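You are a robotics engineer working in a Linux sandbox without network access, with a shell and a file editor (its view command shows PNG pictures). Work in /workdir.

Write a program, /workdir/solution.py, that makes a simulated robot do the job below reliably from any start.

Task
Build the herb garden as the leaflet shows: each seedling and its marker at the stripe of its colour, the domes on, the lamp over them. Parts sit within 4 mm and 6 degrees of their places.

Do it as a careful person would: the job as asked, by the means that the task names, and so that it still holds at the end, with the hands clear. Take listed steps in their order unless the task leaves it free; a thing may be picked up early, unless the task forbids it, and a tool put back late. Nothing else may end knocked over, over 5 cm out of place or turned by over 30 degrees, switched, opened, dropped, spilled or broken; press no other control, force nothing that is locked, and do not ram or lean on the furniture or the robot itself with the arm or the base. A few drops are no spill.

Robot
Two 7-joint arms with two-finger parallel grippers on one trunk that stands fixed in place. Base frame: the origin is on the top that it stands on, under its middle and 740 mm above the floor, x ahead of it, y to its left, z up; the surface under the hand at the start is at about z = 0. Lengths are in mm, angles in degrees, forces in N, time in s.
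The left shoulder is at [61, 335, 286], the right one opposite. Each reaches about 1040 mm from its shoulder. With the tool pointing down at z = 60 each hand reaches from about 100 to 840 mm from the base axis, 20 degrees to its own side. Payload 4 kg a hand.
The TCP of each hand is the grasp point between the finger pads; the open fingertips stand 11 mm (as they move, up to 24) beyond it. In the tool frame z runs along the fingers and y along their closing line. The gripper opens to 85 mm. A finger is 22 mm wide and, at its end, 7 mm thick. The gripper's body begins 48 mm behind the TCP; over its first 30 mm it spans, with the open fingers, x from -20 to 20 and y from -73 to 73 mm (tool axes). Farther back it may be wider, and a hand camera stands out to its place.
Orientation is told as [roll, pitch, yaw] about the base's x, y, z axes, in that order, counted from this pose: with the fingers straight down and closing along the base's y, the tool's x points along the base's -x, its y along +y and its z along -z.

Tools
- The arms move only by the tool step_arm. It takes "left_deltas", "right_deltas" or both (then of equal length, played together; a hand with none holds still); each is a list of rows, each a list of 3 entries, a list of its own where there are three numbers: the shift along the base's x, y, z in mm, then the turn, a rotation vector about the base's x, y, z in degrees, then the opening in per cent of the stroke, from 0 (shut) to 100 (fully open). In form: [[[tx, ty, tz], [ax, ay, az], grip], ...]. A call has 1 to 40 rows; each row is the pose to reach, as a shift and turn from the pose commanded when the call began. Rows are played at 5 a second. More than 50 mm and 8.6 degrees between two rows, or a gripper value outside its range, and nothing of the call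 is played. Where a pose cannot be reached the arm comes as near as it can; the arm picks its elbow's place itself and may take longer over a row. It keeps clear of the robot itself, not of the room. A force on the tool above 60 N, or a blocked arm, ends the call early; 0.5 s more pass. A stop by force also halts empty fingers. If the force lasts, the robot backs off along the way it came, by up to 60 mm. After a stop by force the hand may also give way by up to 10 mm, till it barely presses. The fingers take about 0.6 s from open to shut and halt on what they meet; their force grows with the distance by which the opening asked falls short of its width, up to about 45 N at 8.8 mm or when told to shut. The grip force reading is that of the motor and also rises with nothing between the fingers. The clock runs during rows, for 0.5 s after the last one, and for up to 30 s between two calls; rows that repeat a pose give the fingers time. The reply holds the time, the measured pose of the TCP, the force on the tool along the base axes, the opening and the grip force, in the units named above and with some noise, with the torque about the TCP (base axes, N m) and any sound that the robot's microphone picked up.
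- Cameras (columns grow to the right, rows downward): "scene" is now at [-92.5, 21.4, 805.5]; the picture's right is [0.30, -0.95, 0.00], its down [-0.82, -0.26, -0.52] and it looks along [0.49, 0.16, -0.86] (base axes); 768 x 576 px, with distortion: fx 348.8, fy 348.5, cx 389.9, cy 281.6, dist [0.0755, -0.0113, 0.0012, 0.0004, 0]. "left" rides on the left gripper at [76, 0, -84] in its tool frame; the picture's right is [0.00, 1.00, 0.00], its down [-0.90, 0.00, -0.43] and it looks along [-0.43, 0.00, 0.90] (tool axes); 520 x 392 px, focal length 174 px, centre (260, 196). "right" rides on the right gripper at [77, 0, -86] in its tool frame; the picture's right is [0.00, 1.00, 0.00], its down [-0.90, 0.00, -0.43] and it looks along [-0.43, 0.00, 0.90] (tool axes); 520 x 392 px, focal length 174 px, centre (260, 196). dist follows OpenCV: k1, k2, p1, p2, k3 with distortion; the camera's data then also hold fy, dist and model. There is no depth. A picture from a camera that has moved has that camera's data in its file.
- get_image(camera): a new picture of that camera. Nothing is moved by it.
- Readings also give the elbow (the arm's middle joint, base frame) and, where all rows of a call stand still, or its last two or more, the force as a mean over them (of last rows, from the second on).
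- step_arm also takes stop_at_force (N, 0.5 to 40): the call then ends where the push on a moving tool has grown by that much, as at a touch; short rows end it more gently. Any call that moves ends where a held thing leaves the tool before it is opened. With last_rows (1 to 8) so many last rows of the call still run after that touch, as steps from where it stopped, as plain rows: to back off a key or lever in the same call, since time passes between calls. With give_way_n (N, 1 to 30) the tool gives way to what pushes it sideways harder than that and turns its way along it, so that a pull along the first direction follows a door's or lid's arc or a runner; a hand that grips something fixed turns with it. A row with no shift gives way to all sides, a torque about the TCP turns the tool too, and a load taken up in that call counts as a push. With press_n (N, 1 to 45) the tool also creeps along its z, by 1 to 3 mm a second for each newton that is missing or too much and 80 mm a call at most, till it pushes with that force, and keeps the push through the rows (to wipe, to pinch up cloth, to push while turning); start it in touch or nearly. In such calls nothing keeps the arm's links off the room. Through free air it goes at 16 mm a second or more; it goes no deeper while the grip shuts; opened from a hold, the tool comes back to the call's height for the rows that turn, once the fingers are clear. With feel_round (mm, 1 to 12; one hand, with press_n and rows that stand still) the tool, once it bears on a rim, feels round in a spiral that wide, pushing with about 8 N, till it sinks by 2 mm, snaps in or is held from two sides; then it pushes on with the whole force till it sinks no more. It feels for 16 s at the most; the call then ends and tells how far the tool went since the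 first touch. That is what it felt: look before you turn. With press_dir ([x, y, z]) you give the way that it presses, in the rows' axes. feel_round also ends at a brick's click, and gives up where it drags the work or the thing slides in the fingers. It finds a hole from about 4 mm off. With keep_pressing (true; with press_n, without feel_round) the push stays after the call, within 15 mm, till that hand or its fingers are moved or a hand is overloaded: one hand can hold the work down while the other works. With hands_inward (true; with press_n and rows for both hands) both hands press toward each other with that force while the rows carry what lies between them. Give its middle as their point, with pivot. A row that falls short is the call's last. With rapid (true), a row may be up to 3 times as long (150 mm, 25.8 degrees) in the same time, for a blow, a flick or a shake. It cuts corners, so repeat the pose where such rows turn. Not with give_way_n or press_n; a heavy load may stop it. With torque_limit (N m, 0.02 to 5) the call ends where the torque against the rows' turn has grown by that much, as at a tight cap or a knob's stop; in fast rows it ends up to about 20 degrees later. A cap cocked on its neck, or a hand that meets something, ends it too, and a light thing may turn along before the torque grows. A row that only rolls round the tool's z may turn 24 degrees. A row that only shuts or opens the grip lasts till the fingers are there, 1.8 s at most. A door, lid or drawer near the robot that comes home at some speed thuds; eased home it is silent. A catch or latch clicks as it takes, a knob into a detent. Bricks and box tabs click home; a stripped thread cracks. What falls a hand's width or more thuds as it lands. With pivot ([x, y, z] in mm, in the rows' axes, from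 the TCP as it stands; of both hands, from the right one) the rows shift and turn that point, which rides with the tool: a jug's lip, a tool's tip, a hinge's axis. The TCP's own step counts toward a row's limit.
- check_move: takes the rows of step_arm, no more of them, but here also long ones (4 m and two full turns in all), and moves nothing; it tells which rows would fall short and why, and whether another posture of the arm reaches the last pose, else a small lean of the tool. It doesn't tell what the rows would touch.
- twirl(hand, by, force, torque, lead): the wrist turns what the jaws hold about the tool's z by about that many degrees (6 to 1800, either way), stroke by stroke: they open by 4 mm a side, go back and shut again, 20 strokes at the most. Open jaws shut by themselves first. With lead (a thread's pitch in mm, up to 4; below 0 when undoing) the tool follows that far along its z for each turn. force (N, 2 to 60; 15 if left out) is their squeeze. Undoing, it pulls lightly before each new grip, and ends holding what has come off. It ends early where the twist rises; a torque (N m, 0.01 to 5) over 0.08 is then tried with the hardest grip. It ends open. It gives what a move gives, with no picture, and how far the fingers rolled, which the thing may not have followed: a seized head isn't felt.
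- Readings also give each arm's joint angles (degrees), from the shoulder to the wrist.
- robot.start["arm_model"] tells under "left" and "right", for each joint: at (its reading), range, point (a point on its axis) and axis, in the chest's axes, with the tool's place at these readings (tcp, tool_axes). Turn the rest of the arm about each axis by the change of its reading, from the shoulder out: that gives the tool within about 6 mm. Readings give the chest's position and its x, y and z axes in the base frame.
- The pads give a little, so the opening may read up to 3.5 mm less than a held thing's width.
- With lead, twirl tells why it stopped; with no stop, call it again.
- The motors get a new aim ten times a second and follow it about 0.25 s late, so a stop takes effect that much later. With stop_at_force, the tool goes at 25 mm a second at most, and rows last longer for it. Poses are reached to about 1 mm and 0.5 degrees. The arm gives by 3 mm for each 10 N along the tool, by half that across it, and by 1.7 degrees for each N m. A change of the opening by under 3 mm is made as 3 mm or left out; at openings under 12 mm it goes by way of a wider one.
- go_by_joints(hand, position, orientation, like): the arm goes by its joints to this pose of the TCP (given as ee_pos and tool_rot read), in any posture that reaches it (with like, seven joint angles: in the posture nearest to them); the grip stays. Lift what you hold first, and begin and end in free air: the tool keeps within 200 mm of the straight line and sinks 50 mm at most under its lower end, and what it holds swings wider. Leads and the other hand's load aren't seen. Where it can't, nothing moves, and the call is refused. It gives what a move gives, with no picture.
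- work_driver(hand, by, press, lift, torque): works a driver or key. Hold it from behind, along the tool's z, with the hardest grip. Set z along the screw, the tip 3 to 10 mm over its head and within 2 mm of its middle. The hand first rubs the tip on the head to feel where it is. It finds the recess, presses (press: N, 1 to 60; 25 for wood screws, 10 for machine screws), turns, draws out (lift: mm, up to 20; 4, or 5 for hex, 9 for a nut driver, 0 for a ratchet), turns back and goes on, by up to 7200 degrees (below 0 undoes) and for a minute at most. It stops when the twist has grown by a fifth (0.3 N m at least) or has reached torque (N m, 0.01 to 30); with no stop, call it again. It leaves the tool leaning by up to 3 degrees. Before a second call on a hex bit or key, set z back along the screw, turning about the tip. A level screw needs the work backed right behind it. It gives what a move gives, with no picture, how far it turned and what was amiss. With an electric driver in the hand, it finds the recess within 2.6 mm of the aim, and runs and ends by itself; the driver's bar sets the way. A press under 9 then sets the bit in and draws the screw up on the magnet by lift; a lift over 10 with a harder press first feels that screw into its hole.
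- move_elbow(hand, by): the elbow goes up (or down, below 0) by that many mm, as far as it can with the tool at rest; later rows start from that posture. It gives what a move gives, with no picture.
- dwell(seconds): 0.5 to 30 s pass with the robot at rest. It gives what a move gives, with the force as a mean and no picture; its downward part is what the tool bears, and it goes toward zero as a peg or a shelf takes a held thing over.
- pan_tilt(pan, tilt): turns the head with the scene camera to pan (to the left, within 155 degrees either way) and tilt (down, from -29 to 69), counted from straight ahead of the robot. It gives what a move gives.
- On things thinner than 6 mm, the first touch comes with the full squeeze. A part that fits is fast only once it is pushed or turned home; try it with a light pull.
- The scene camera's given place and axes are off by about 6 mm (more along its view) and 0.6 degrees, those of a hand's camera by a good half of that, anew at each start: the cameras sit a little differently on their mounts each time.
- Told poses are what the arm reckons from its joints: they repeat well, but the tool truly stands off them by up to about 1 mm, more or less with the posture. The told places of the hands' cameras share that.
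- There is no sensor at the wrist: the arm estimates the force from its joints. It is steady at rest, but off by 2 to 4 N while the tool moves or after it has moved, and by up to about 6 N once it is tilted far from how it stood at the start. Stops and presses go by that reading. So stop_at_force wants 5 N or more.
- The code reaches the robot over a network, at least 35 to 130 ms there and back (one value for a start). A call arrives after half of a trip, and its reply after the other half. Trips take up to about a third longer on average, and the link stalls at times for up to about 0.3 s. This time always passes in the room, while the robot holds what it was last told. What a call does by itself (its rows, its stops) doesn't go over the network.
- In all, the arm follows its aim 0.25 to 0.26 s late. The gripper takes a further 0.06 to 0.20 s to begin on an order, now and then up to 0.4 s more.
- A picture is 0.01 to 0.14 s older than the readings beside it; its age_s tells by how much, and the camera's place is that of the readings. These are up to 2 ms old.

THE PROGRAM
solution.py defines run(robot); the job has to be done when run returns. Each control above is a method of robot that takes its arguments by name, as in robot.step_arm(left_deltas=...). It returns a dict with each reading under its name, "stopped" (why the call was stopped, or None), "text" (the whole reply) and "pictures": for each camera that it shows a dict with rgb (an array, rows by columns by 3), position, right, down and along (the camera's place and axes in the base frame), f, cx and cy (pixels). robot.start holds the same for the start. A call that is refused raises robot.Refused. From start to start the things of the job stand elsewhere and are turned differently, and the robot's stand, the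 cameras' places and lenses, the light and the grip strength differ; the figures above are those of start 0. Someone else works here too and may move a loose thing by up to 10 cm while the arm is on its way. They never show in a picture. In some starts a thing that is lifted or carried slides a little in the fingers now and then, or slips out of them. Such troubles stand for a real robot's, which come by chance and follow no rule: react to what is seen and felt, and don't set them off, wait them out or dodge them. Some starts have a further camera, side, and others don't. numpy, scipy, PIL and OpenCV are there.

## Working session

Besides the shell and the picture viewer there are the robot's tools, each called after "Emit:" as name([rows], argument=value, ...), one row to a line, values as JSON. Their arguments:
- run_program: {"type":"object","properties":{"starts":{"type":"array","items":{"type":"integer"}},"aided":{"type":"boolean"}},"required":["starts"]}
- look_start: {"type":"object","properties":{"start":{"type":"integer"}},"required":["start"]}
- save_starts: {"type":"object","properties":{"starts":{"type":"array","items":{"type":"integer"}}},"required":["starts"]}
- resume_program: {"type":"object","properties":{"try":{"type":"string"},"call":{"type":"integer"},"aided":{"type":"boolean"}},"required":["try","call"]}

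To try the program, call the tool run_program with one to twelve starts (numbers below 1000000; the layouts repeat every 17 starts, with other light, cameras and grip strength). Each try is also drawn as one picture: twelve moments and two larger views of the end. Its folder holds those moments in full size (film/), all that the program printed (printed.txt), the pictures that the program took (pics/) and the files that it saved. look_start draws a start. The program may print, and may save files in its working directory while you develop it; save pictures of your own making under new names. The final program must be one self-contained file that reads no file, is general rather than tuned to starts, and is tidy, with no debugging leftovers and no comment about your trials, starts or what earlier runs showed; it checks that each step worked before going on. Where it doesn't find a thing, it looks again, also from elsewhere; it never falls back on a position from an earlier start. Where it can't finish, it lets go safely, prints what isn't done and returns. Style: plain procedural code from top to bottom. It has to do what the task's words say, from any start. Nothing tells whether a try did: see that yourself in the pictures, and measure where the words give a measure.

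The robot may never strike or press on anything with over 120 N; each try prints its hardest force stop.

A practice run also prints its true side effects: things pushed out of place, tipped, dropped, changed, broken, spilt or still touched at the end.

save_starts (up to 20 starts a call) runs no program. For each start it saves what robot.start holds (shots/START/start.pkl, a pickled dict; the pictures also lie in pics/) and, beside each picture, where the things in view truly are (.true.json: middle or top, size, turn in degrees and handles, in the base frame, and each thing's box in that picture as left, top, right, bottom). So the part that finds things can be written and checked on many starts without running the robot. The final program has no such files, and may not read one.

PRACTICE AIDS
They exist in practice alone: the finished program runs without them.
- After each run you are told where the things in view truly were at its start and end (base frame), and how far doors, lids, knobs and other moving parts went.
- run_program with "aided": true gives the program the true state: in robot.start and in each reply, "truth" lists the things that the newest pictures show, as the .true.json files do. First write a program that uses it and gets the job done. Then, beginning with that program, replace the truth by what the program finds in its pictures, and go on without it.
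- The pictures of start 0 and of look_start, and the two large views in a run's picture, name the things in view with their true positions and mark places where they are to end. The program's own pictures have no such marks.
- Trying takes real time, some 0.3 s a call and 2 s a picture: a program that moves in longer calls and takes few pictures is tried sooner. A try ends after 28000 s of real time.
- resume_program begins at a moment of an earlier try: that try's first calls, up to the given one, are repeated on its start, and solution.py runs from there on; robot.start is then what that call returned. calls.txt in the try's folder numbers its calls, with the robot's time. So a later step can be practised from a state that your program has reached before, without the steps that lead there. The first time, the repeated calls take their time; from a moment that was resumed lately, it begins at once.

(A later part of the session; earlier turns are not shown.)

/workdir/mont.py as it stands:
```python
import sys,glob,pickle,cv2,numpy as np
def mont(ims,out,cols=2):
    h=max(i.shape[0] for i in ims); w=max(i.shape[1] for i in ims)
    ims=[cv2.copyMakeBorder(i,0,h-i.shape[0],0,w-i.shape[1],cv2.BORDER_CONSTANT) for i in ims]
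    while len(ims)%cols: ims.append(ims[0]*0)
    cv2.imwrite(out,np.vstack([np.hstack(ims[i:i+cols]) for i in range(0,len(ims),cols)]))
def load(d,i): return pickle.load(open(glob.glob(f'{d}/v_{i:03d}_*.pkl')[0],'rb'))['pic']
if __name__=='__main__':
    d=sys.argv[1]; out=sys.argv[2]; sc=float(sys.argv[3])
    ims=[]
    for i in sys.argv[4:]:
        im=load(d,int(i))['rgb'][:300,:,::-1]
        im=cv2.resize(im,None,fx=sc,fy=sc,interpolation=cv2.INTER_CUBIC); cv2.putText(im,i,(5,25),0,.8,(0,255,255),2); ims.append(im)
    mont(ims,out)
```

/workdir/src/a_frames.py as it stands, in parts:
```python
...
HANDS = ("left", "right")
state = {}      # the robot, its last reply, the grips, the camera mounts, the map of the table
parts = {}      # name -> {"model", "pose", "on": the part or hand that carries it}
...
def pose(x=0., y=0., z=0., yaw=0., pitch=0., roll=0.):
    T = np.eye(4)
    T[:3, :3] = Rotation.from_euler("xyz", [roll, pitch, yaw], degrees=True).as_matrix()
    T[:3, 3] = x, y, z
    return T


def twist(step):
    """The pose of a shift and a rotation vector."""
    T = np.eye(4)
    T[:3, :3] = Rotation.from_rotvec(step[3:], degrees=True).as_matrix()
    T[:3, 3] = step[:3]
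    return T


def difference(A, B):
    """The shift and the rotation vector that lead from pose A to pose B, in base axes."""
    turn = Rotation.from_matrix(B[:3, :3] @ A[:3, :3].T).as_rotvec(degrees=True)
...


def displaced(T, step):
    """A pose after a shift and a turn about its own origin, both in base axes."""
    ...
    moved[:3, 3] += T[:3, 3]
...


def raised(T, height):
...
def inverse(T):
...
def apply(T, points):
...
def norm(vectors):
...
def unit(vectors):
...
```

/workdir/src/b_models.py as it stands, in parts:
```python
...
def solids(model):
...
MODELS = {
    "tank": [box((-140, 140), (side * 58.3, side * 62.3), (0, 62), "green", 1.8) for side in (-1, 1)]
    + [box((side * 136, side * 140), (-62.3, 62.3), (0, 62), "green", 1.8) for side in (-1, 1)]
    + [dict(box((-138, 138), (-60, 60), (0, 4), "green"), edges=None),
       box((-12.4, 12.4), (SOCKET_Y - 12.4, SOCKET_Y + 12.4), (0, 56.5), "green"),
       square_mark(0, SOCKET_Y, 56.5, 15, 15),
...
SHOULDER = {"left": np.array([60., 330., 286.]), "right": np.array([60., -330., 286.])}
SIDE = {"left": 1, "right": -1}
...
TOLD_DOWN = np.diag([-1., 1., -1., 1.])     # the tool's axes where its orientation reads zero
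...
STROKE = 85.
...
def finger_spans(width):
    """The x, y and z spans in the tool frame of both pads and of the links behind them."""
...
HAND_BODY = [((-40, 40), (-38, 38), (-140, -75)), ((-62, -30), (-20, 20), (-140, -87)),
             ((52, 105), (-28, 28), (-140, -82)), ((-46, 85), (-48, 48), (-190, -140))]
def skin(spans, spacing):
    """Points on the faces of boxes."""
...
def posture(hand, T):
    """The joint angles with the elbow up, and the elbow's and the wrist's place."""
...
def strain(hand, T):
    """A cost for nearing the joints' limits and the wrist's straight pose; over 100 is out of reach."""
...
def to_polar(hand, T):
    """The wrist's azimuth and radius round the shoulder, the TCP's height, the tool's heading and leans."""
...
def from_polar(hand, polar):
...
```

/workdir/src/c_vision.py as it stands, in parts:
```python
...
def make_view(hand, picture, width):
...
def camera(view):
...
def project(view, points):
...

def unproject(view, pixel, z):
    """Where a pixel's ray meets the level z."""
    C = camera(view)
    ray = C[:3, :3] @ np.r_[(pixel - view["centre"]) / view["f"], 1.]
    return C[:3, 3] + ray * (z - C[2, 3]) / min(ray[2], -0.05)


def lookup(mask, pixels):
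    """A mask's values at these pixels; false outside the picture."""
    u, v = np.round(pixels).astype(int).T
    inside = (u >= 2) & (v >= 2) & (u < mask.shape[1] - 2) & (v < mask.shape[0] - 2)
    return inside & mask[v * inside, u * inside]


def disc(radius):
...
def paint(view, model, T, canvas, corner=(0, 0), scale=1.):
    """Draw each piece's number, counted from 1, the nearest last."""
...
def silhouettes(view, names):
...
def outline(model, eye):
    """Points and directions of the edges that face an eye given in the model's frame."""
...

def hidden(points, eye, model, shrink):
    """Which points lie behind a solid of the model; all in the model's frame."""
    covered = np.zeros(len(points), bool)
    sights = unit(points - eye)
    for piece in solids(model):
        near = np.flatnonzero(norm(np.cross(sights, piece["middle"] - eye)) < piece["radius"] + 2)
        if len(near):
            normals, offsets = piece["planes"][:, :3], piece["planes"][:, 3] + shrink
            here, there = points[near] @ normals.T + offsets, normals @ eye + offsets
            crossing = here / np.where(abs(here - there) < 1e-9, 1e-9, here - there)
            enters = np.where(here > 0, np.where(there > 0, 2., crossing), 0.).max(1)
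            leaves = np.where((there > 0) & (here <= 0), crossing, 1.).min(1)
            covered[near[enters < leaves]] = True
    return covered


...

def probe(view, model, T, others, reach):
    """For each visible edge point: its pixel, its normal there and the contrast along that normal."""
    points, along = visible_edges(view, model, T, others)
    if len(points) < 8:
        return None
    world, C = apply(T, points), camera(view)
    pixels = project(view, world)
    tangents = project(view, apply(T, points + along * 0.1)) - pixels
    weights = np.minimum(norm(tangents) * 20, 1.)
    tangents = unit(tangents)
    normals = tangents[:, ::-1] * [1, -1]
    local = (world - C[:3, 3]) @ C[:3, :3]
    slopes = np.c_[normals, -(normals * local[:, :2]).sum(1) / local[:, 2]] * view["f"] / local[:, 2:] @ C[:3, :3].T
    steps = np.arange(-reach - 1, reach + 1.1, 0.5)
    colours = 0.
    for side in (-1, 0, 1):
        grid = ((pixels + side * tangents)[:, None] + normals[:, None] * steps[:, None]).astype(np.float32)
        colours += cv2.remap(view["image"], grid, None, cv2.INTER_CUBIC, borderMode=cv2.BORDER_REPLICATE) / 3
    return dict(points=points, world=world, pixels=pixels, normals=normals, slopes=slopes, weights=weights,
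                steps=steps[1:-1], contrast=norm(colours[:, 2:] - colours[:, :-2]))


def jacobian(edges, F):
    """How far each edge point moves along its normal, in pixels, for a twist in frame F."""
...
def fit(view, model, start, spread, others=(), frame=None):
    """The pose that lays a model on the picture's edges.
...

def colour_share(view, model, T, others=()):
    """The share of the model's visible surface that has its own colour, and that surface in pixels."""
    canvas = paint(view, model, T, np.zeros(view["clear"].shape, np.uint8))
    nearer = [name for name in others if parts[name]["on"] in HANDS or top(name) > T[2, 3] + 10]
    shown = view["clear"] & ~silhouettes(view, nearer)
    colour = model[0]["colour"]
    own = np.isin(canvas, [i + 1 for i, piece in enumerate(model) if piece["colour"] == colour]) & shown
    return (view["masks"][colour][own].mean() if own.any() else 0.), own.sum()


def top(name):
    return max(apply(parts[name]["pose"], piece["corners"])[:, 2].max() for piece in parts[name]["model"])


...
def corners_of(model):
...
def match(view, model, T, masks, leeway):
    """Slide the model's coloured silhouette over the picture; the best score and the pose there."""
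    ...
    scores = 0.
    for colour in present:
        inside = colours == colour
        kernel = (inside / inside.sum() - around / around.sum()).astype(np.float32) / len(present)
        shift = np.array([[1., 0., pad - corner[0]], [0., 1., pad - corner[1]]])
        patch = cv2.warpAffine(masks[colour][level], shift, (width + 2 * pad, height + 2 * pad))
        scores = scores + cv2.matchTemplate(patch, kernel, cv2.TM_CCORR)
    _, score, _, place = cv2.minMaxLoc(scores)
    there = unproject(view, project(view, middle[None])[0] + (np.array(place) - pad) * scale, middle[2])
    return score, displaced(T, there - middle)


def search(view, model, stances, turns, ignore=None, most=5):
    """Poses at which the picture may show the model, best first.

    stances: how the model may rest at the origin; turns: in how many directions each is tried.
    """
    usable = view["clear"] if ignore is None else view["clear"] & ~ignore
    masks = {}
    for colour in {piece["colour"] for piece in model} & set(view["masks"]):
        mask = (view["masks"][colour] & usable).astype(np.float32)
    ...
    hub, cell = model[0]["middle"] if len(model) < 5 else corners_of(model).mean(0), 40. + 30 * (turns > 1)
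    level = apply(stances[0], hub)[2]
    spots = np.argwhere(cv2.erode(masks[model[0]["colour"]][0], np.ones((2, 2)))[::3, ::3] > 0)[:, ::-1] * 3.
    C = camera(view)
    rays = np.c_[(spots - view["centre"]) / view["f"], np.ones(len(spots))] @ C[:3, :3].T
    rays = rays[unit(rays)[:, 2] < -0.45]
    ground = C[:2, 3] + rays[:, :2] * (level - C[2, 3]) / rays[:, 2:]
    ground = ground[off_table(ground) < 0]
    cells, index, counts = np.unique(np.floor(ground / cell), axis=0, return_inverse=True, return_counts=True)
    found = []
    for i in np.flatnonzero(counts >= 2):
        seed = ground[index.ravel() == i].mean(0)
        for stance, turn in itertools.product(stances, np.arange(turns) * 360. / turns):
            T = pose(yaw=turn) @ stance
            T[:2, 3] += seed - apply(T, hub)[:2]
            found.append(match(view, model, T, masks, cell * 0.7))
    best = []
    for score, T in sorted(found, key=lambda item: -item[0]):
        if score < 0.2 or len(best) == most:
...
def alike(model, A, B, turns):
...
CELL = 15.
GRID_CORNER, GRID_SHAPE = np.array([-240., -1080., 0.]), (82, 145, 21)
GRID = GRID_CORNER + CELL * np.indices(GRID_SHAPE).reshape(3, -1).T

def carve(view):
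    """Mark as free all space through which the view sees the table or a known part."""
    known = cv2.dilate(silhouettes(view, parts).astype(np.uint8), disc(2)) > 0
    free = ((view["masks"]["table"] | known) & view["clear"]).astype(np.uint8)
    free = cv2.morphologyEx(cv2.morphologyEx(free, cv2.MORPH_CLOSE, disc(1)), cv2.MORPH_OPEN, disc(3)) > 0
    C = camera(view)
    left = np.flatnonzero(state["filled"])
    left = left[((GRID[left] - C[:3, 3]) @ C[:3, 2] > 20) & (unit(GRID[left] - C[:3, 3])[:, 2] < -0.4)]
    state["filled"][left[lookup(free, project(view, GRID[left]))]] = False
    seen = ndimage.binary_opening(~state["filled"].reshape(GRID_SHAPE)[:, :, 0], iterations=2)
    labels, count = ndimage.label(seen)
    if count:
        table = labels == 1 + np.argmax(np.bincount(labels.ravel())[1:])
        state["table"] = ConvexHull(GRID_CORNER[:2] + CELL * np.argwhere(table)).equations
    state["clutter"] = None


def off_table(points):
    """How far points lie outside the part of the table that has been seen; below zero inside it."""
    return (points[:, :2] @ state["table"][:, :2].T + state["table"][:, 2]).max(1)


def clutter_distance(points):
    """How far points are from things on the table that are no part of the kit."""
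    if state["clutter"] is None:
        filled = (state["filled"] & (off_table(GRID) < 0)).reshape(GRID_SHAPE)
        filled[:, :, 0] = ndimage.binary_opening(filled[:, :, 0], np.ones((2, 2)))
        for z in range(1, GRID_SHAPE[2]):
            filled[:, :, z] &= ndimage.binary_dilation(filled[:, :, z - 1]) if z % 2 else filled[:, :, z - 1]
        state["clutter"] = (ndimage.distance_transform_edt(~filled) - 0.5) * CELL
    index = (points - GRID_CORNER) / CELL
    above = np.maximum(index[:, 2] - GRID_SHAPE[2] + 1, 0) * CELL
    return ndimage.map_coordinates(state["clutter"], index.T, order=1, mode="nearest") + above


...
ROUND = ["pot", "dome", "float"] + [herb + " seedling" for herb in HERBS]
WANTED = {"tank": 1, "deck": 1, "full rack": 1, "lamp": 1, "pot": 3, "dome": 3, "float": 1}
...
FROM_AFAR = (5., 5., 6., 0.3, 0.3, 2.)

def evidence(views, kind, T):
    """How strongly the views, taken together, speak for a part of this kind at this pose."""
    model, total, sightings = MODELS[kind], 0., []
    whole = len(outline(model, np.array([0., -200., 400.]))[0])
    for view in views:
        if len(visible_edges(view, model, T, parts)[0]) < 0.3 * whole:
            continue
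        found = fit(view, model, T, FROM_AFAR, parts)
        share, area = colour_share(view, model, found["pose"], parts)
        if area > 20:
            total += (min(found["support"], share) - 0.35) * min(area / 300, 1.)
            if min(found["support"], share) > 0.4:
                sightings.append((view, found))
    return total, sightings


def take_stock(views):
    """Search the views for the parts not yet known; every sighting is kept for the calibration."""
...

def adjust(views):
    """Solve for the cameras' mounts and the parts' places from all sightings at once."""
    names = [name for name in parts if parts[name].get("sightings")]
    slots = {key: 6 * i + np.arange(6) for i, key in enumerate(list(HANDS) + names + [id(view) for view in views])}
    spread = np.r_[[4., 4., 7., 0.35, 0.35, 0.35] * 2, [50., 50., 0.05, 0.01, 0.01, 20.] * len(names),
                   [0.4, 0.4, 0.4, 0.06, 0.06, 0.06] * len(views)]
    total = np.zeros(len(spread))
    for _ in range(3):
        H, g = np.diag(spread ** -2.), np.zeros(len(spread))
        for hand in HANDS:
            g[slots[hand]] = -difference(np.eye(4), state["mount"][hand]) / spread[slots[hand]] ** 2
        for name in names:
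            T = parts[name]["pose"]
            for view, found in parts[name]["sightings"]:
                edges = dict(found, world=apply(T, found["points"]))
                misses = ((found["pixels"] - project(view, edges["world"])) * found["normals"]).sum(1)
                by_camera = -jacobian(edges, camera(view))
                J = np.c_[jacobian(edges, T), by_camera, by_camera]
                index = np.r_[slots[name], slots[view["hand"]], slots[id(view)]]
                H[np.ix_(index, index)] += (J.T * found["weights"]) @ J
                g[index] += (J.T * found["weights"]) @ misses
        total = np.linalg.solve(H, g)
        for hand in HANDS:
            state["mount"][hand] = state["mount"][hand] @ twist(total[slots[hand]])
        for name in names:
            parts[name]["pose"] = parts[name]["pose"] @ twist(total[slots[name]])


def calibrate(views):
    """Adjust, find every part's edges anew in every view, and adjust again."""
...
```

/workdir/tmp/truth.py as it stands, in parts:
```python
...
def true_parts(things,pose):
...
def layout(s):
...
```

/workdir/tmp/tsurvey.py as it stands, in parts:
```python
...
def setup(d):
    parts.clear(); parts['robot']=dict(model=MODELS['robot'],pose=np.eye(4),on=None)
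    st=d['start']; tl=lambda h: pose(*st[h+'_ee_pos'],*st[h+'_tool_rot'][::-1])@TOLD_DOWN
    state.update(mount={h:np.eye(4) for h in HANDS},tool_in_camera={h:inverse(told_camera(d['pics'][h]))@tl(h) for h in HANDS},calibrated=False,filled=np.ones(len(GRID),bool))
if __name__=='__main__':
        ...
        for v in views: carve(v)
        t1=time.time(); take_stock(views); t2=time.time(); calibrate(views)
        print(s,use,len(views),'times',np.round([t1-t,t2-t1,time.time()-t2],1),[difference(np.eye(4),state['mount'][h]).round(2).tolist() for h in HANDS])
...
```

```bash
cd /workdir; cat > src/d_motion.py <<'E'


# ---------------------------------------------------------------- where the parts are

def relocate(name, T):
    """Give a part a new pose; whatever sits on it goes along."""
    change = T @ inverse(parts[name]["pose"])
    for other, part in parts.items():
        if part["on"] == name:
            relocate(other, change @ part["pose"])
    parts[name]["pose"] = T


def root(name):
    """The lowest part of the stack that a part belongs to."""
    return root(parts[name]["on"]) if parts[name]["on"] in parts else name


def load(hand):
    return next((name for name, part in parts.items() if part["on"] == hand), None)


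def held(hand):
    """The pose of a hand's load in its tool frame."""
    return inverse(state["tool"][hand]) @ parts[load(hand)]["pose"]


def all_but(name):
    return [other for other in parts if other != name]


# ---------------------------------------------------------------- room round the arms

def partner(hand):
    return HANDS[1 - HANDS.index(hand)]


def room(points):
    """How far each point is from the table, the walls, the clutter and the parts at rest."""
    distance = np.minimum(points[:, 2], clutter_distance(points))
    for part in parts.values():
        if part["on"] in HANDS:
            continue
        local, corners = apply(inverse(part["pose"]), points), corners_of(part["model"])
        close = np.flatnonzero(((local > corners.min(0) - 60) & (local < corners.max(0) + 60)).all(1))
        for piece in solids(part["model"]):
            gaps = (local[close] @ piece["planes"][:, :3].T + piece["planes"][:, 3]).max(1, initial=-99.)
            distance[close] = np.minimum(distance[close], gaps)
    return np.minimum(distance, -off_table(points, walls=True))


def arm_points(hand, T, elbow=None):
    """Points along the upper arm, the forearm and the hand, ending at the camera."""
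    _, upright, wrist = posture(hand, T)
    joints = [SHOULDER[hand], upright if elbow is None else elbow, wrist, T[:3, 3] - 30 * T[:3, 2]]
    links = [np.linspace(a, b, 5)[1:] for a, b in zip(joints, joints[1:])]
    return np.vstack(links + [apply(T, [60., 0., -110.])])


def margins(hand, poses, width, cargo=()):
    """For each tool pose, the room to spare at many points of the hand, its cargo and the arm."""
    pads, links = finger_spans(width)
    groups = [(skin(pads, 8), 0.), (skin(links, 14), 3.), (skin(HAND_BODY, 20), 9.), (np.reshape(cargo, (-1, 3)), 0.)]
    points = np.vstack([group for group, _ in groups])
    needs = np.concatenate([np.full(len(group), need) for group, need in groups])
    spare = room(np.vstack([apply(T, points) for T in poses])).reshape(len(poses), -1) - needs
    arms = np.vstack([arm_points(hand, T)[3:10] for T in poses])
    fixed = np.minimum(norm(arms[:, :2]) + 20, norm(arms[:, :2] - SHOULDER[partner(hand)][:2]) - 20)
    around = np.minimum.reduce([fixed - 40, clutter_distance(arms), -off_table(arms, walls=True)]) - 65
    return np.hstack([spare, around.reshape(len(poses), -1)])


def cargo_points(name):
    """Points on the edges of a part, in its own frame."""
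    return np.vstack([piece["corners"] if piece["edges"] is None else piece["edges"][:, :3]
                      for piece in parts[name]["model"]])


def arm_gap(hand, poses, other_pose):
    """The least gap between an arm at these poses and the other arm at its pose."""
    mine = np.vstack([arm_points(hand, T) for T in poses])
    return norm(mine[:, None] - arm_points(partner(hand), other_pose)).min() - 130


# ---------------------------------------------------------------- moving

def take_readings(reply):
    state["reply"] = reply
    for hand in HANDS:
        T = pose(*reply[hand + "_ee_pos"], *reply[hand + "_tool_rot"][::-1]) @ TOLD_DOWN
        if load(hand):
            relocate(load(hand), T @ held(hand))
        state["tool"][hand] = T


def width_of(hand):
    return state["reply"][hand + "_grip_width"]


def follow(hand, poses, **options):
    """Lead the tool through these poses; returns why it was stopped, if it was."""
    for first in range(0, len(poses), 40):
        steps = [difference(state["tool"][hand], T).tolist() for T in poses[first:first + 40]]
        rows = [[step[:3], step[3:], state["grip"][hand]] for step in steps]
        take_readings(state["robot"].step_arm(**{hand + "_deltas": rows}, **options))
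        if state["reply"]["stopped"]:
            break
    return state["reply"]["stopped"]


def spaced(path, step, turn):
    """Poses along a path from 0 to 1, at most step and turn apart."""
    fine = [path(u) for u in np.linspace(0., 1., 9)]
    gaps = np.array([difference(A, B) for A, B in zip(fine, fine[1:])])
    count = int(8 * max(norm(gaps[:, :3]).max() / step, norm(gaps[:, 3:]).max() / turn)) + 1
    return [path(k / count) for k in range(1, count + 1)]


def line(A, B, step):
    return spaced(lambda u: displaced(A, u * difference(A, B)), step, min(step, 7.))


def slide(hand, goal, step=30., **options):
    return follow(hand, line(state["tool"][hand], goal, step), **options)


def creep(hand, goal, step=5., force=10.):
    """Go straight to a pose slowly, stopping at a touch."""
    return slide(hand, goal, step, stop_at_force=force)


def settle(hand, goal):
    """Work off what friction has left of the error."""
    for _ in range(3):
        error = difference(state["tool"][hand], goal)
        if norm(error[:2]) < 0.4 and abs(error[2]) < 1. and norm(error[3:]) < 0.25:
            break
        follow(hand, [displaced(state["tool"][hand], 0.8 * error)])


def set_grip(hand, width):
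    state["grip"][hand] = float(np.clip(100 * width / STROKE, 0., 100.))
    follow(hand, [state["tool"][hand]] * 2)


def route(hand, goal):
    """The lowest free way to a pose: up, round the shoulder and down; None if there is none."""
    start, name = state["tool"][hand], load(hand)
    cargo = apply(held(hand), cargo_points(name)) if name else ()
    width = width_of(hand) if name else STROKE
    wanted = min(20., margins(hand, [start, goal], width, cargo).min() - 3)
    a, b = to_polar(hand, start), to_polar(hand, goal)
    for height, radii in itertools.product(np.arange(max(a[2], b[2]), 520., 35.), ((0, 999), (300, 400), (480, 999))):
        reach = np.sqrt(700 ** 2 - (height + 24) ** 2)
        vias = [np.r_[p[0], min(np.clip(p[1], *radii), reach), height, p[3:]] for p in (a, b)]
        poses = []
        for p, q in zip([a] + vias, vias + [b]):
            if norm(q - p) > 0.5:
                poses += spaced(lambda u: from_polar(hand, p + u * (q - p)), 36. if name else 44., 7.5)
                poses.append(poses[-1])
        poses = poses[:-1] or [goal]
        if max(strain(hand, T) for T in poses) < 100 + strain(hand, start):
            if margins(hand, poses, width, cargo).min() >= wanted:
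                return poses
    return None


def make_way(hand, poses):
    """Park the other arm clear of these poses of a hand."""
    other = partner(hand)
    poses = poses[::2] + [poses[-1], state["tool"][hand]]
    heading = np.clip(to_polar(other, state["tool"][other])[3], -90., 90.)
    best, way = arm_gap(hand, poses, state["tool"][other]), None
    for azimuth in range(0, 101, 20):
        spot = from_polar(other, [SIDE[other] * azimuth, 320., 330., heading, 0., 0.])
        gap = arm_gap(hand, poses, spot)
        if best < 110 and gap > best + 10 and margins(other, [spot], STROKE).min() > 10:
            found = route(other, spot)
            if found and arm_gap(other, found, state["tool"][hand]) > 20:
                best, way = gap, found
    if way:
        follow(other, way)
    if arm_gap(hand, poses, state["tool"][other]) < 0:
        raise RuntimeError("the other arm is in the way")


def go_by_joints(hand, goal):
    orientation = Rotation.from_matrix((goal @ TOLD_DOWN)[:3, :3]).as_euler("xyz", degrees=True)
    take_readings(state["robot"].go_by_joints(hand=hand, position=goal[:3, 3].tolist(), orientation=orientation.tolist(),
                                              like=posture(hand, goal)[0].tolist()))


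def right_elbow_up(hand):
    """Bring an elbow that has wandered sideways back to the top."""
    T = state["tool"][hand]
    drift = np.array(state["reply"][hand + "_elbow"]) - posture(hand, T)[1]
    if norm(drift) > 100 or drift[1] * SIDE[hand] > 45:
        high = raised(T, max(0., 280. - T[2, 3]))
        if strain(hand, high) < 100 and margins(hand, [high], STROKE).min() > 40:
            slide(hand, high, 44.)
            go_by_joints(hand, high)


def travel(hand, goal):
    """Take a hand through free air to a pose."""
    if not load(hand):
        right_elbow_up(hand)
    poses = route(hand, goal)
    if poses is None:
        raise RuntimeError(f"no free way for the {hand} hand")
    make_way(hand, poses)
    stopped = follow(hand, poses)
    if stopped or norm(difference(state["tool"][hand], goal)[:3]) > 10:
        raise RuntimeError(f"the {hand} hand did not arrive: {stopped or 'out of reach'}")


def snapshot(hand):
    return make_view(hand, state["robot"].get_image(camera=hand)["pictures"][hand], width_of(hand))
E
python3 - <<'E'
import re
p='/workdir/src/c_vision.py'; s=open(p).read()
s=s.replace('''def off_table(points):
    """How far points lie outside the part of the table that has been seen; below zero inside it."""
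    return (points[:, :2] @ state["table"][:, :2].T + state["table"][:, 2]).max(1)
''','''def off_table(points, walls=False):
    """How far points lie outside the table as far as it was seen; with walls, the robot's side is open."""
    sides = state["table"][state["table"][:, 0] > -0.5] if walls else state["table"]
    return (points[:, :2] @ sides[:, :2].T + sides[:, 2]).max(1)
''')
open(p,'w').write(s)
E
cat > tmp/tmap.py <<'E'
exec(open('/workdir/tmp/tsurvey.py').read().split("if __name__")[0])
def draw_map():
    clutter_distance(np.zeros((1,3)))
    f=(state['clutter']<0); h=f.sum(2)
    im=np.zeros(h.shape+(3,),np.uint8); im[(off_table(GRID).reshape(GRID_SHAPE)[:,:,0]<0)]=(60,60,60)
    im[h>0]=cv2.applyColorMap((h*12).astype(np.uint8),cv2.COLORMAP_JET)[h>0]
    im=cv2.resize(im,None,fx=6,fy=6,interpolation=cv2.INTER_NEAREST)
    for n,p in parts.items():
        for pc in solids(p['model']):
            P=(apply(p['pose'],pc['corners'])[:,:2]-GRID_CORNER[:2])/CELL*6+3
            cv2.polylines(im,[cv2.convexHull(P[:,::-1].astype(np.int32))],True,(255,255,255))
    return im[::-1,::-1].copy()
if __name__=='__main__':
  out=[]
  for f in sys.argv[1:]:
    s=int(f.split('start')[1].split('/')[0]); d=pickle.load(open(f+'/survey.pkl','rb'))
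    setup(d); views=[make_view(v['hand'],v['pic'],v['width']) for v in d['views']]
    for v in views: carve(v)
    take_stock(views); calibrate(views)
    state['filled'][:]=True
    for v in views: carve(v)
    out.append(draw_map())
  mont(out,'tmp/a.png')
E
python3 tmp/tmap.py runs/008_start0 runs/008_start3 runs/008_start5
```

```text
(no output)
```

View /workdir/tmp/a.png

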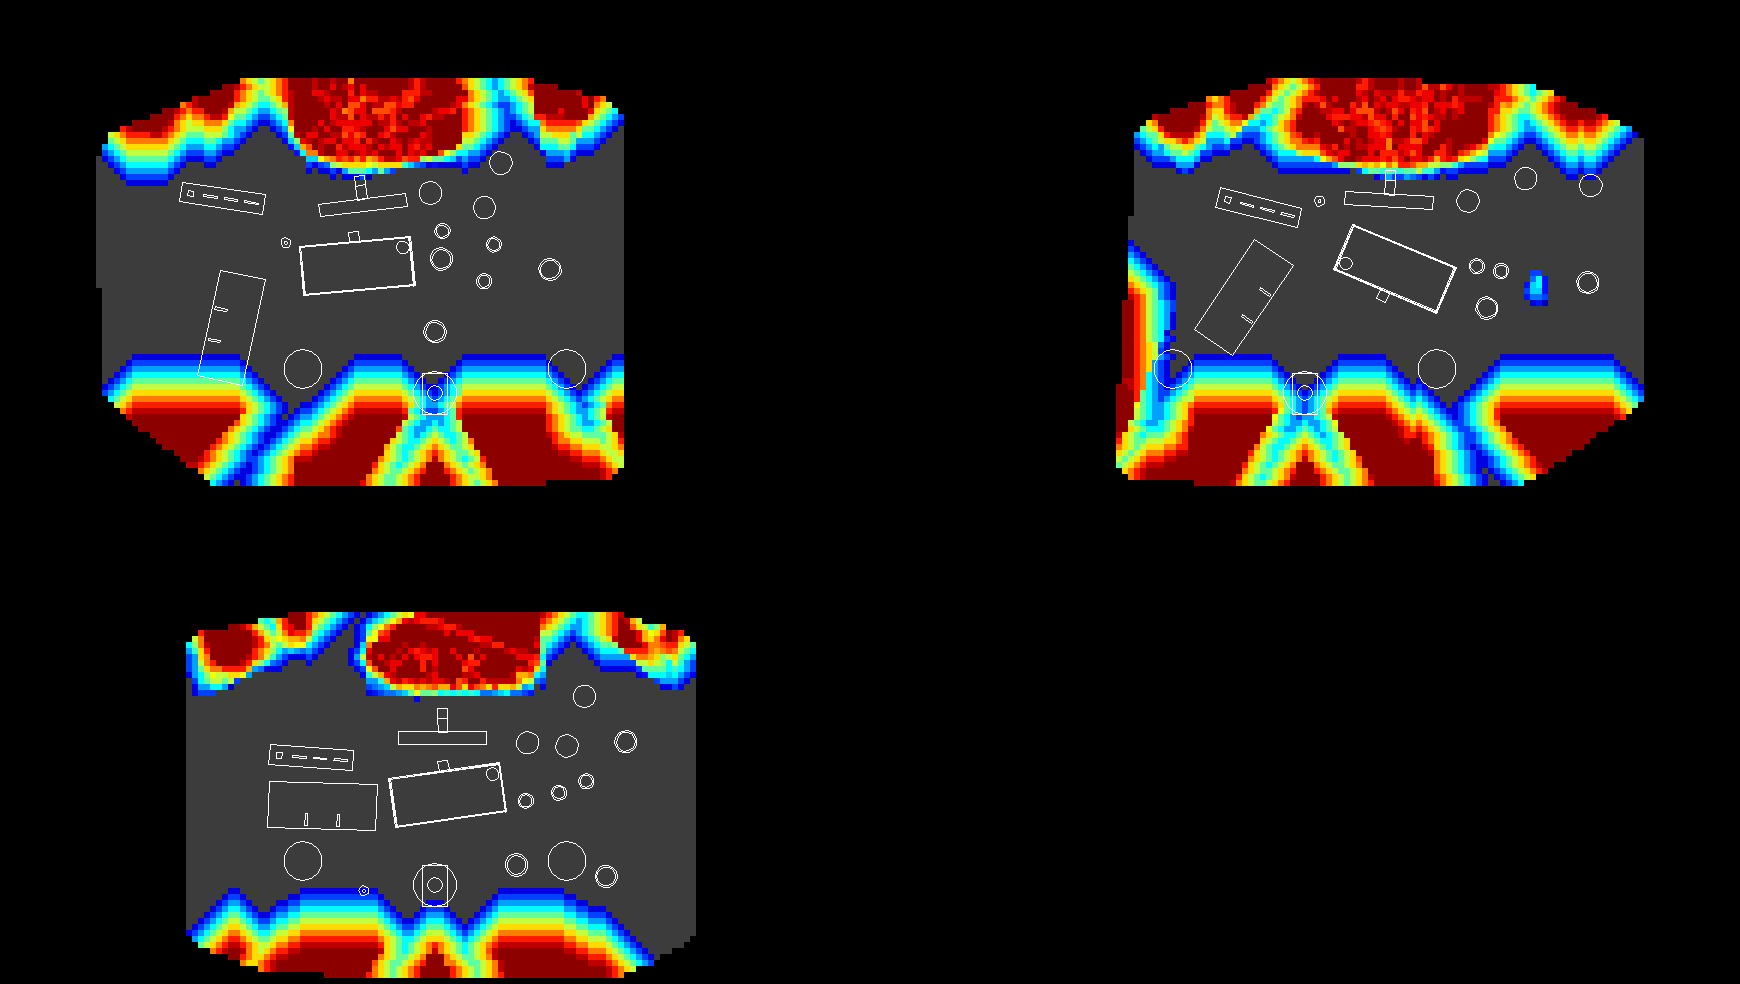

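```bash
cd /workdir; cat > tmp/tmiss.py <<'E'
exec(open('/workdir/tmp/tsurvey.py').read().split("if __name__")[0])
rows=[]
for f,kinds in(('runs/008_start3',['thyme seedling','basil seedling','pot']),('runs/008_start0',['chives seedling'])):
    s=int(f.split('start')[1]); d=pickle.load(open(f+'/survey.pkl','rb')); tp=true_parts(layout(s),pose)
    setup(d); views=[make_view(v['hand'],v['pic'],v['width']) for v in d['views']]
    for v in views: carve(v)
    for k,T in tp:
        if k not in kinds: continue
        ims=[]; txt=''
        for v in views:
            u=project(v,T[None,:3,3]+[0,0,40])[0]
            if not lookup(v['clear'],u[None])[0]: continue
            fnd=fit(v,MODELS[k],T,FROM_AFAR,parts); sh,ar=colour_share(v,MODELS[k],fnd['pose'],parts)
            L=[(round(sc,2),round(norm(P[:3,3]-T[:3,3]))) for sc,P in search(v,MODELS[k],[np.eye(4)],1,None,5) if norm(P[:3,3]-T[:3,3])<40]
            txt+=f" | {v['hand'][0]} s{fnd['support']:.2f} c{sh:.2f} a{ar} {L}"
            c=cv2.getRectSubPix(v['image'],(40,40),tuple(u)); m=cv2.getRectSubPix(v['masks'][MODELS[k][0]['colour']].astype(np.float32),(40,40),tuple(u))
            ims.append(cv2.resize(np.hstack([c[:,:,::-1],np.dstack([m*255]*3)]).astype(np.uint8),None,fx=2.6,fy=2.6,interpolation=cv2.INTER_CUBIC))
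        print(s,k,T[:2,3],txt); rows+=(ims+[ims[0]*0]*9)[:9]
mont(rows,'tmp/a.png',9)
E
python3 tmp/tmiss.py
```

```text
3 pot [ 212. -455.]  | r s0.60 c1.00 a534 [(0.82, 4)] | r s0.71 c1.00 a1521 [(0.68, 7)] | r s0.45 c0.78 a416 [(0.87, 11)] | r s0.71 c1.00 a2502 [(0.78, 7), (0.47, 21)] | r s0.53 c1.00 a367 [(0.63, 10), (0.56, 16)]
3 basil seedling [ 305. -490.]  | r s0.52 c0.98 a125 [(0.89, 3)] | r s0.48 c0.62 a109 [(0.8, 4)] | r s0.77 c0.95 a620 [(0.44, 8)] | r s0.45 c0.59 a182 [(0.57, 4)]
3 pot [ 251. -576.]  | r s0.48 c0.76 a502 [(0.83, 11)]
3 thyme seedling [ 390. -583.]  | r s0.68 c0.99 a117 [(0.88, 3)] | r s0.45 c0.64 a87 [(0.74, 8)]
3 pot [ 275. -707.]  | r s0.46 c1.00 a158 [(0.63, 10)] | r s0.61 c0.98 a784 [(0.95, 9)]
0 chives seedling [405. -19.]  | l s1.00 c0.02 a102 [] | l s0.96 c0.84 a116 [(0.83, 3)] | l s0.99 c0.90 a316 [(0.85, 5)] | r s0.78 c0.00 a90 [] | r s0.71 c0.58 a114 [(0.65, 6)]
```

View /workdir/tmp/a.png

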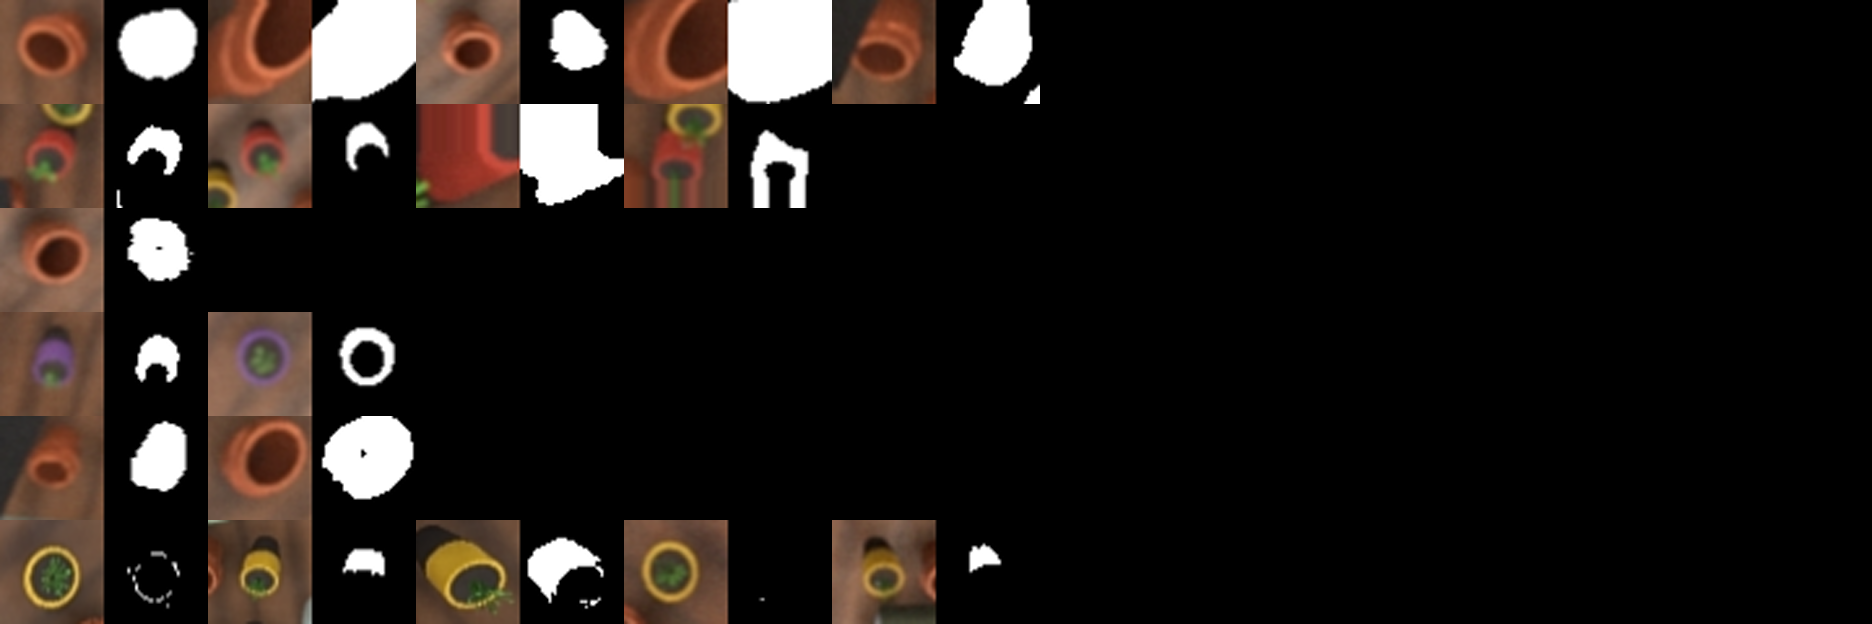

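```bash
cd /workdir; python3 - <<'E'
p='/workdir/src/c_vision.py'; s=open(p).read()
def sub(a,b,new):
    global s
    i=s.index(a); j=s.index(b,i) if b else len(s); s=s[:i]+new+s[j:]
sub('def hidden(','def probe(','''def depths(points, eye, model, T, shrink=0.):
    """How far the rays from an eye through these points run before they enter a solid of a model."""
    back = inverse(T)
    sights, eye, nearest = unit(points - eye) @ T[:3, :3], apply(back, eye), np.full(len(points), np.inf)
    for piece in solids(model):
        near = np.flatnonzero(norm(np.cross(sights, piece["middle"] - eye)) < piece["radius"] + 2)
        if len(near):
            normals, offsets = piece["planes"][:, :3], piece["planes"][:, 3] + shrink
            rates = sights[near] @ normals.T
            crossing = -(normals @ eye + offsets) / np.where(abs(rates) < 1e-9, 1e-9, rates)
            enters = np.where(rates <= -1e-9, crossing, 0.).max(1)
            leaves = np.where(rates > -1e-9, crossing, np.inf).min(1)
            nearest[near] = np.minimum(nearest[near], np.where(enters < leaves, enters, np.inf))
    return nearest


def in_sight(view, points, others):
    """Which points are in the picture and hidden neither by the fingers nor by these parts."""
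    C = camera(view)
    shown = lookup(view["clear"], project(view, points)) & ((points - C[:3, 3]) @ C[:3, 2] > 25)
    for name in others:
        part, left = parts[name], points[shown]
        shrink = -1.5 if part["on"] in HANDS else 0.3
        shown[shown] = depths(left, C[:3, 3], part["model"], part["pose"], shrink) > norm(left - C[:3, 3])
    return shown


def visible_edges(view, model, T, others):
    """The model's edge points that the view should show, and their directions, in the model's frame."""
    eye = camera(view)[:3, 3]
    points, along = outline(model, apply(inverse(T), eye))
    world = apply(T, points)
    keep = in_sight(view, world, others) & (depths(world, eye, model, T, 0.4) > norm(world - eye))
    return points[keep], along[keep]


''')
sub('def colour_share(','def top(','''def colour_share(view, model, T, others=()):
    """The share of the model's main colour where the view should show it."""
    canvas, colour, C = paint(view, model, T, np.zeros(view["clear"].shape, np.uint8)), model[0]["colour"], camera(view)
    pixels = np.argwhere(np.isin(canvas, [i + 1 for i, piece in enumerate(model) if piece["colour"] == colour]))
    pixels = pixels[::1 + len(pixels) // 500, ::-1]
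    rays = rays_of(view, pixels)
    reach = depths(C[:3, 3] + rays, C[:3, 3], model, T)
    points = C[:3, 3] + rays * np.minimum(reach, 2000.)[:, None]
    shown = np.isfinite(reach) & in_sight(view, points, others)
    return lookup(view["masks"][colour], pixels[shown]).mean() if shown.any() else 0.


''')
sub('def unproject(','def lookup(','''def rays_of(view, pixels):
    return unit(np.c_[(pixels - view["centre"]) / view["f"], np.ones(len(pixels))]) @ camera(view)[:3, :3].T


def on_level(view, rays, z):
    """Where rays from the camera meet the level z."""
    eye = camera(view)[:3, 3]
    return eye + rays * (z - eye[2]) / np.minimum(rays[:, 2:], -0.05)


''')
s=s.replace('''    there = unproject(view, project(view, middle[None])[0] + (np.array(place) - pad) * scale, middle[2])
    return score, displaced(T, there - middle)
''','''    ray = rays_of(view, project(view, middle[None]) + (np.array(place) - pad) * scale)
    return score, displaced(T, on_level(view, ray, middle[2])[0] - middle)


def pyramids(view, model, ignore=False):
    """The masks of the model's colours at three scales."""
    masks = {}
    for colour in {piece["colour"] for piece in model} & set(view["masks"]):
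        mask = (view["masks"][colour] & view["clear"] & np.logical_not(ignore)).astype(np.float32)
        masks[colour] = [cv2.resize(mask, None, fx=k, fy=k, interpolation=cv2.INTER_AREA) for k in (1, 0.5, 0.25)]
    return masks
''')
sub('def search(','    cells, index','''def search(view, model, stances, turns, ignore, most, around=None):
    """Poses at which the picture may show the model, best first.

    stances: how the model may rest at the origin; turns: in how many directions each is tried;
    ignore: pixels that other parts explain; around: a point and a radius that limit the search.
    """
    masks = pyramids(view, model, ignore)
    hub, cell = model[0]["middle"] if len(model) < 5 else corners_of(model).mean(0), 40. + 30 * (turns > 1)
    spots = np.argwhere(cv2.erode(masks[model[0]["colour"]][0], np.ones((2, 2)))[::2, ::2] > 0)[:, ::-1] * 2.
    rays = rays_of(view, spots)
    ground = on_level(view, rays[rays[:, 2] < -0.45], apply(stances[0], hub)[2])[:, :2]
    ground = ground[off_table(ground) < 0]
    if around:
        ground = ground[norm(ground - around[0][:2]) < around[1]]
''')
s=s.replace("np.flatnonzero(counts >= 2)","np.flatnonzero(counts >= 3)")
sub('def carve(','def off_table(','''def carve(view):
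    """Mark as free all space through which the view sees the table or a known part."""
    C = camera(view)
    known = cv2.dilate(silhouettes(view, parts).astype(np.uint8), disc(2)) > 0
    for key, mask in (("bare", view["masks"]["table"]), ("free", view["masks"]["table"] | known)):
        mask = cv2.morphologyEx((mask & view["clear"]).astype(np.uint8), cv2.MORPH_CLOSE, disc(1))
        left = np.flatnonzero(~state[key] & ((GRID[:, 2] == 0) | (key == "free")))
        left = left[((GRID[left] - C[:3, 3]) @ C[:3, 2] > 20) & (unit(GRID[left] - C[:3, 3])[:, 2] < -0.4)]
        state[key][left] = lookup(cv2.morphologyEx(mask, cv2.MORPH_OPEN, disc(3)) > 0, project(view, GRID[left]))
    bare = ndimage.binary_opening(state["bare"].reshape(GRID_SHAPE)[:, :, 0], iterations=2)
    labels, count = ndimage.label(ndimage.binary_dilation(bare, iterations=3))
    if count:
        table = bare & (labels == 1 + np.argmax(np.bincount(labels.ravel())[1:]))
        state["table"] = ConvexHull(GRID_CORNER[:2] + CELL * np.argwhere(table)).equations
    state["clutter"] = None


''')
s=s.replace('''(state["filled"] & (off_table(GRID) < 0))''','''(~state["free"] & (off_table(GRID) < -CELL))''')
sub('def evidence(','def adjust(','''def share_in_sight(view, model, T, others):
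    """How much of a model's outline the view shows."""
    whole = outline(model, apply(inverse(T), camera(view)[:3, 3]))[0]
    return in_sight(view, apply(T, whole), others).mean()


def evidence(views, model, T):
    """How strongly the views, taken together, speak for a model at this pose, and where they see it."""
    total, sightings = 0., []
    for view in views:
        if share_in_sight(view, model, T, parts) > 0.6:
            found = fit(view, model, T, FROM_AFAR, parts)
            merit = (found["support"] + colour_share(view, model, found["pose"], parts)) / 2
            merit = min(merit, 0.4 + match(view, model, found["pose"], pyramids(view, model), 3.)[0])
            total += merit - 0.45
            if merit > 0.55:
                sightings.append((view, found))
    return total, sightings


def names_of(kind):
    return [kind] if WANTED[kind] == 1 else [f"{kind} {i + 1}" for i in range(WANTED[kind])]


def take_stock(views):
    """Search the views for the parts not yet known; every sighting is kept for the calibration."""
    for kind, wanted in WANTED.items():
        model, turns = MODELS[kind], 1 if kind in ROUND else 20
        names = [name for name in names_of(kind) if name not in parts]
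        leads, weighed = [], []
        for view in views if names else []:
            if kind not in view.setdefault("leads", {}):
                view["leads"][kind] = search(view, model, [np.eye(4)], turns, silhouettes(view, parts), 2 + wanted)
            leads += view["leads"][kind]
        for _, T in sorted(leads, key=lambda item: -item[0]):
            taken = [other for _, other, _ in weighed] + [p["pose"] for p in parts.values() if p["model"] is model]
            if len(weighed) < 3 + wanted and not any(alike(model, T, other, turns) for other in taken):
                total, sightings = evidence(views, model, T)
                weighed.append((total, T, sightings))
        for name, (total, T, sightings) in zip(names, sorted(weighed, key=lambda item: -item[0])):
            if total > 0.25:
                parts[name] = dict(kind=kind, model=model, pose=T, on=None, sightings=sightings)


''')
sub('def adjust(',None,'''def adjust(views, tolerance):
    """Solve for the cameras' mounts and the parts' places from all sightings at once.

    A sighting that misses by much more than the tolerance, in pixels, counts for little.
    """
    names = [name for name in parts if parts[name].get("sightings")]
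    slots = {key: 6 * i + np.arange(6) for i, key in enumerate(list(HANDS) + names + [id(view) for view in views])}
    spread = np.r_[[4., 4., 7., 0.35, 0.35, 0.35] * 2, [50., 50., 0.05, 0.01, 0.01, 20.] * len(names),
                   [0.4, 0.4, 0.4, 0.06, 0.06, 0.06] * len(views)]
    for _ in range(4):
        H, g = np.diag(spread ** -2.), np.zeros(len(spread))
        for hand in HANDS:
            g[slots[hand]] = -difference(np.eye(4), state["mount"][hand]) / spread[slots[hand]] ** 2
        for name in names:
            T = parts[name]["pose"]
            for view, found in parts[name]["sightings"]:
                edges = dict(found, world=apply(T, found["points"]))
                misses = ((found["pixels"] - project(view, edges["world"])) * found["normals"]).sum(1)
                weights = found["weights"] / (1 + np.average(misses ** 2, weights=found["weights"]) / tolerance ** 2)
                by_camera = -jacobian(edges, camera(view))
                J = np.c_[jacobian(edges, T), by_camera, by_camera]
                index = np.r_[slots[name], slots[view["hand"]], slots[id(view)]]
                H[np.ix_(index, index)] += (J.T * weights) @ J
                g[index] += (J.T * weights) @ misses
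        change = np.linalg.solve(H, g)
        for hand in HANDS:
            state["mount"][hand] = state["mount"][hand] @ twist(change[slots[hand]])
        for name in names:
            parts[name]["pose"] = parts[name]["pose"] @ twist(change[slots[name]])


def calibrate(views):
    """Find every part's edges in every view and adjust, more narrowly each time."""
    for spread, tolerance in ((FROM_AFAR, 2.), ((2., 2., 2., 0.2, 0.2, 0.6), 1.), ((0.7, 0.7, 0.7, 0.1, 0.1, 0.2), 0.7)):
        for name, part in parts.items():
            if "sightings" in part:
                fits = [(view, fit(view, part["model"], part["pose"], spread, all_but(name))) for view in views]
                part["sightings"] = [(view, found) for view, found in fits
                                     if found["support"] > 0.4 and found["count"] > 25]
        adjust(views, tolerance)
''')
s=s.replace('''def top(name):''','''def all_but(name):
    return [other for other in parts if other != name]


def top(name):''')
open(p,'w').write(s)
p='/workdir/src/d_motion.py'; s=open(p).read()
sub('def all_but(','# ------','')
open(p,'w').write(s)
p='/workdir/tmp/tsurvey.py'; s=open(p).read()
s=s.replace("filled=np.ones(len(GRID),bool)","free=np.zeros(len(GRID),bool),bare=np.zeros(len(GRID),bool)").replace("t2=time.time(); calibrate(views)","t2=time.time(); adjust(views,2.); calibrate(views)")
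open(p,'w').write(s)
E
sed -i "s/    state\['filled'\]\[:\]=True//; s/take_stock(views); calibrate/take_stock(views); adjust(views,2.); calibrate/" tmp/tmap.py
python3 tmp/tsurvey.py runs/008_start0 runs/008_start3 runs/008_start5; python3 tmp/tmap.py runs/008_start0 runs/008_start3 runs/008_start5
```

```text
0 high 7 times [ 0.2 13.3  3.6] [[1.78, 0.52, -9.65, 0.02, -0.24, 0.1], [1.99, 1.39, -3.26, -0.19, 0.12, 0.02]]
    14 tank:5 0.1,1.1,0.2 | deck:4 0.2,1.9,-0.3 | full rack:4 0.2,0.3,0.3 | lamp:6 469.3,180.1,-83.0 | pot 1:4 -1.5,0.6 | pot 2:4 -1.5,1.7 | pot 3:4 -0.4,0.4 | dome 1:4 -0.8,0.3 | dome 2:4 -0.2,0.8 | dome 3:4 -0.0,0.4 | float:3 -0.1,0.8 | basil seedling:5 -1.7,0.6 | thyme seedling:5 -1.0,0.1 | chives seedling:4 -0.5,0.3 | 
0 all 9 times [ 0.3 17.   4.5] [[1.54, 0.55, -9.54, 0.04, -0.22, 0.1], [1.77, 1.39, -2.87, -0.16, 0.15, 0.04]]
    14 tank:7 0.3,1.0,0.1 | deck:6 0.5,1.4,-0.2 | full rack:5 0.2,-0.0,0.3 | lamp:8 469.4,179.9,-83.0 | pot 1:4 -1.2,0.7 | pot 2:6 -0.9,1.7 | pot 3:5 -0.1,0.4 | dome 1:5 -0.6,0.3 | dome 2:5 -0.4,0.7 | dome 3:6 -0.2,0.4 | float:5 0.3,0.6 | basil seedling:5 -1.4,0.6 | thyme seedling:5 -0.8,0.2 | chives seedling:6 -0.4,0.3 | 
3 high 7 times [ 0.2 12.1  3.1] [[-5.03, 0.67, -0.01, -0.11, 0.11, -0.05], [-1.54, 2.39, 3.06, -0.43, -0.12, 0.11]]
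    14 tank:6 -1.0,0.3,0.2 | deck:5 -0.9,-0.1,0.0 | full rack:5 -1.2,-0.5,-0.1 | lamp:5 481.6,-210.5,-93.0 | pot 1:4 0.8,0.1 | pot 2:0 482.7,725.4 | pot 3:2 1.0,-0.2 | dome 1:3 -0.7,1.2 | dome 2:3 0.0,0.4 | dome 3:3 0.2,0.8 | float:4 -0.3,-0.3 | basil seedling:2 -0.7,-0.3 | thyme seedling:3 -0.9,-0.8 | chives seedling:3 0.9,-0.3 | 
3 all 9 times [ 0.2 15.5  3.8] [[-5.1, 0.49, 0.09, -0.12, 0.13, -0.07], [-1.32, 3.83, 3.25, -0.24, -0.12, 0.09]]
    14 tank:8 -0.6,0.4,0.2 | deck:6 -0.9,-0.3,0.0 | full rack:6 -1.2,-0.6,-0.1 | lamp:7 481.4,-210.3,-93.0 | pot 1:6 0.5,0.4 | pot 2:0 482.3,724.9 | pot 3:2 0.6,-0.2 | dome 1:4 -0.6,0.9 | dome 2:3 0.0,1.2 | dome 3:3 0.2,1.2 | float:6 -0.5,-0.2 | basil seedling:4 -0.2,-0.6 | thyme seedling:3 0.4,0.8 | chives seedling:5 0.9,-0.3 | 
5 high 8 times [ 0.2 13.5  3.5] [[3.58, 2.96, 2.81, -0.42, -0.01, 0.12], [1.62, -4.6, -8.6, -0.23, -0.03, -0.07]]
    14 tank:6 0.4,0.5,0.1 | deck:5 -0.4,0.7,0.5 | full rack:6 -0.4,0.7,0.0 | lamp:4 365.9,-19.4,-89.5 | pot 1:5 -0.3,0.5 | pot 2:3 -0.5,0.3 | pot 3:1 0.2,0.1 | dome 1:3 0.2,0.5 | dome 2:3 -0.3,1.1 | dome 3:1 1.7,0.6 | float:4 -1.0,1.4 | basil seedling:5 -0.5,0.4 | thyme seedling:4 0.0,0.0 | chives seedling:5 -0.1,0.9 | 
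5 all 12 times [ 0.3 20.5  5.7] [[3.69, 2.97, 3.06, -0.42, -0.01, 0.07], [1.51, -4.25, -8.5, -0.21, -0.01, -0.08]]
    14 tank:10 -0.0,0.2,0.2 | deck:9 -0.6,0.3,0.6 | full rack:10 -0.6,0.4,0.0 | lamp:7 367.4,-19.4,-89.9 | pot 1:7 0.2,0.3 | pot 2:3 -0.5,0.3 | pot 3:2 0.2,0.1 | dome 1:7 0.2,0.3 | dome 2:5 0.2,0.7 | dome 3:3 -0.1,1.1 | float:5 -0.9,0.8 | basil seedling:8 -0.3,0.3 | thyme seedling:6 0.2,0.0 | chives seedling:7 -0.0,0.8 | 
```

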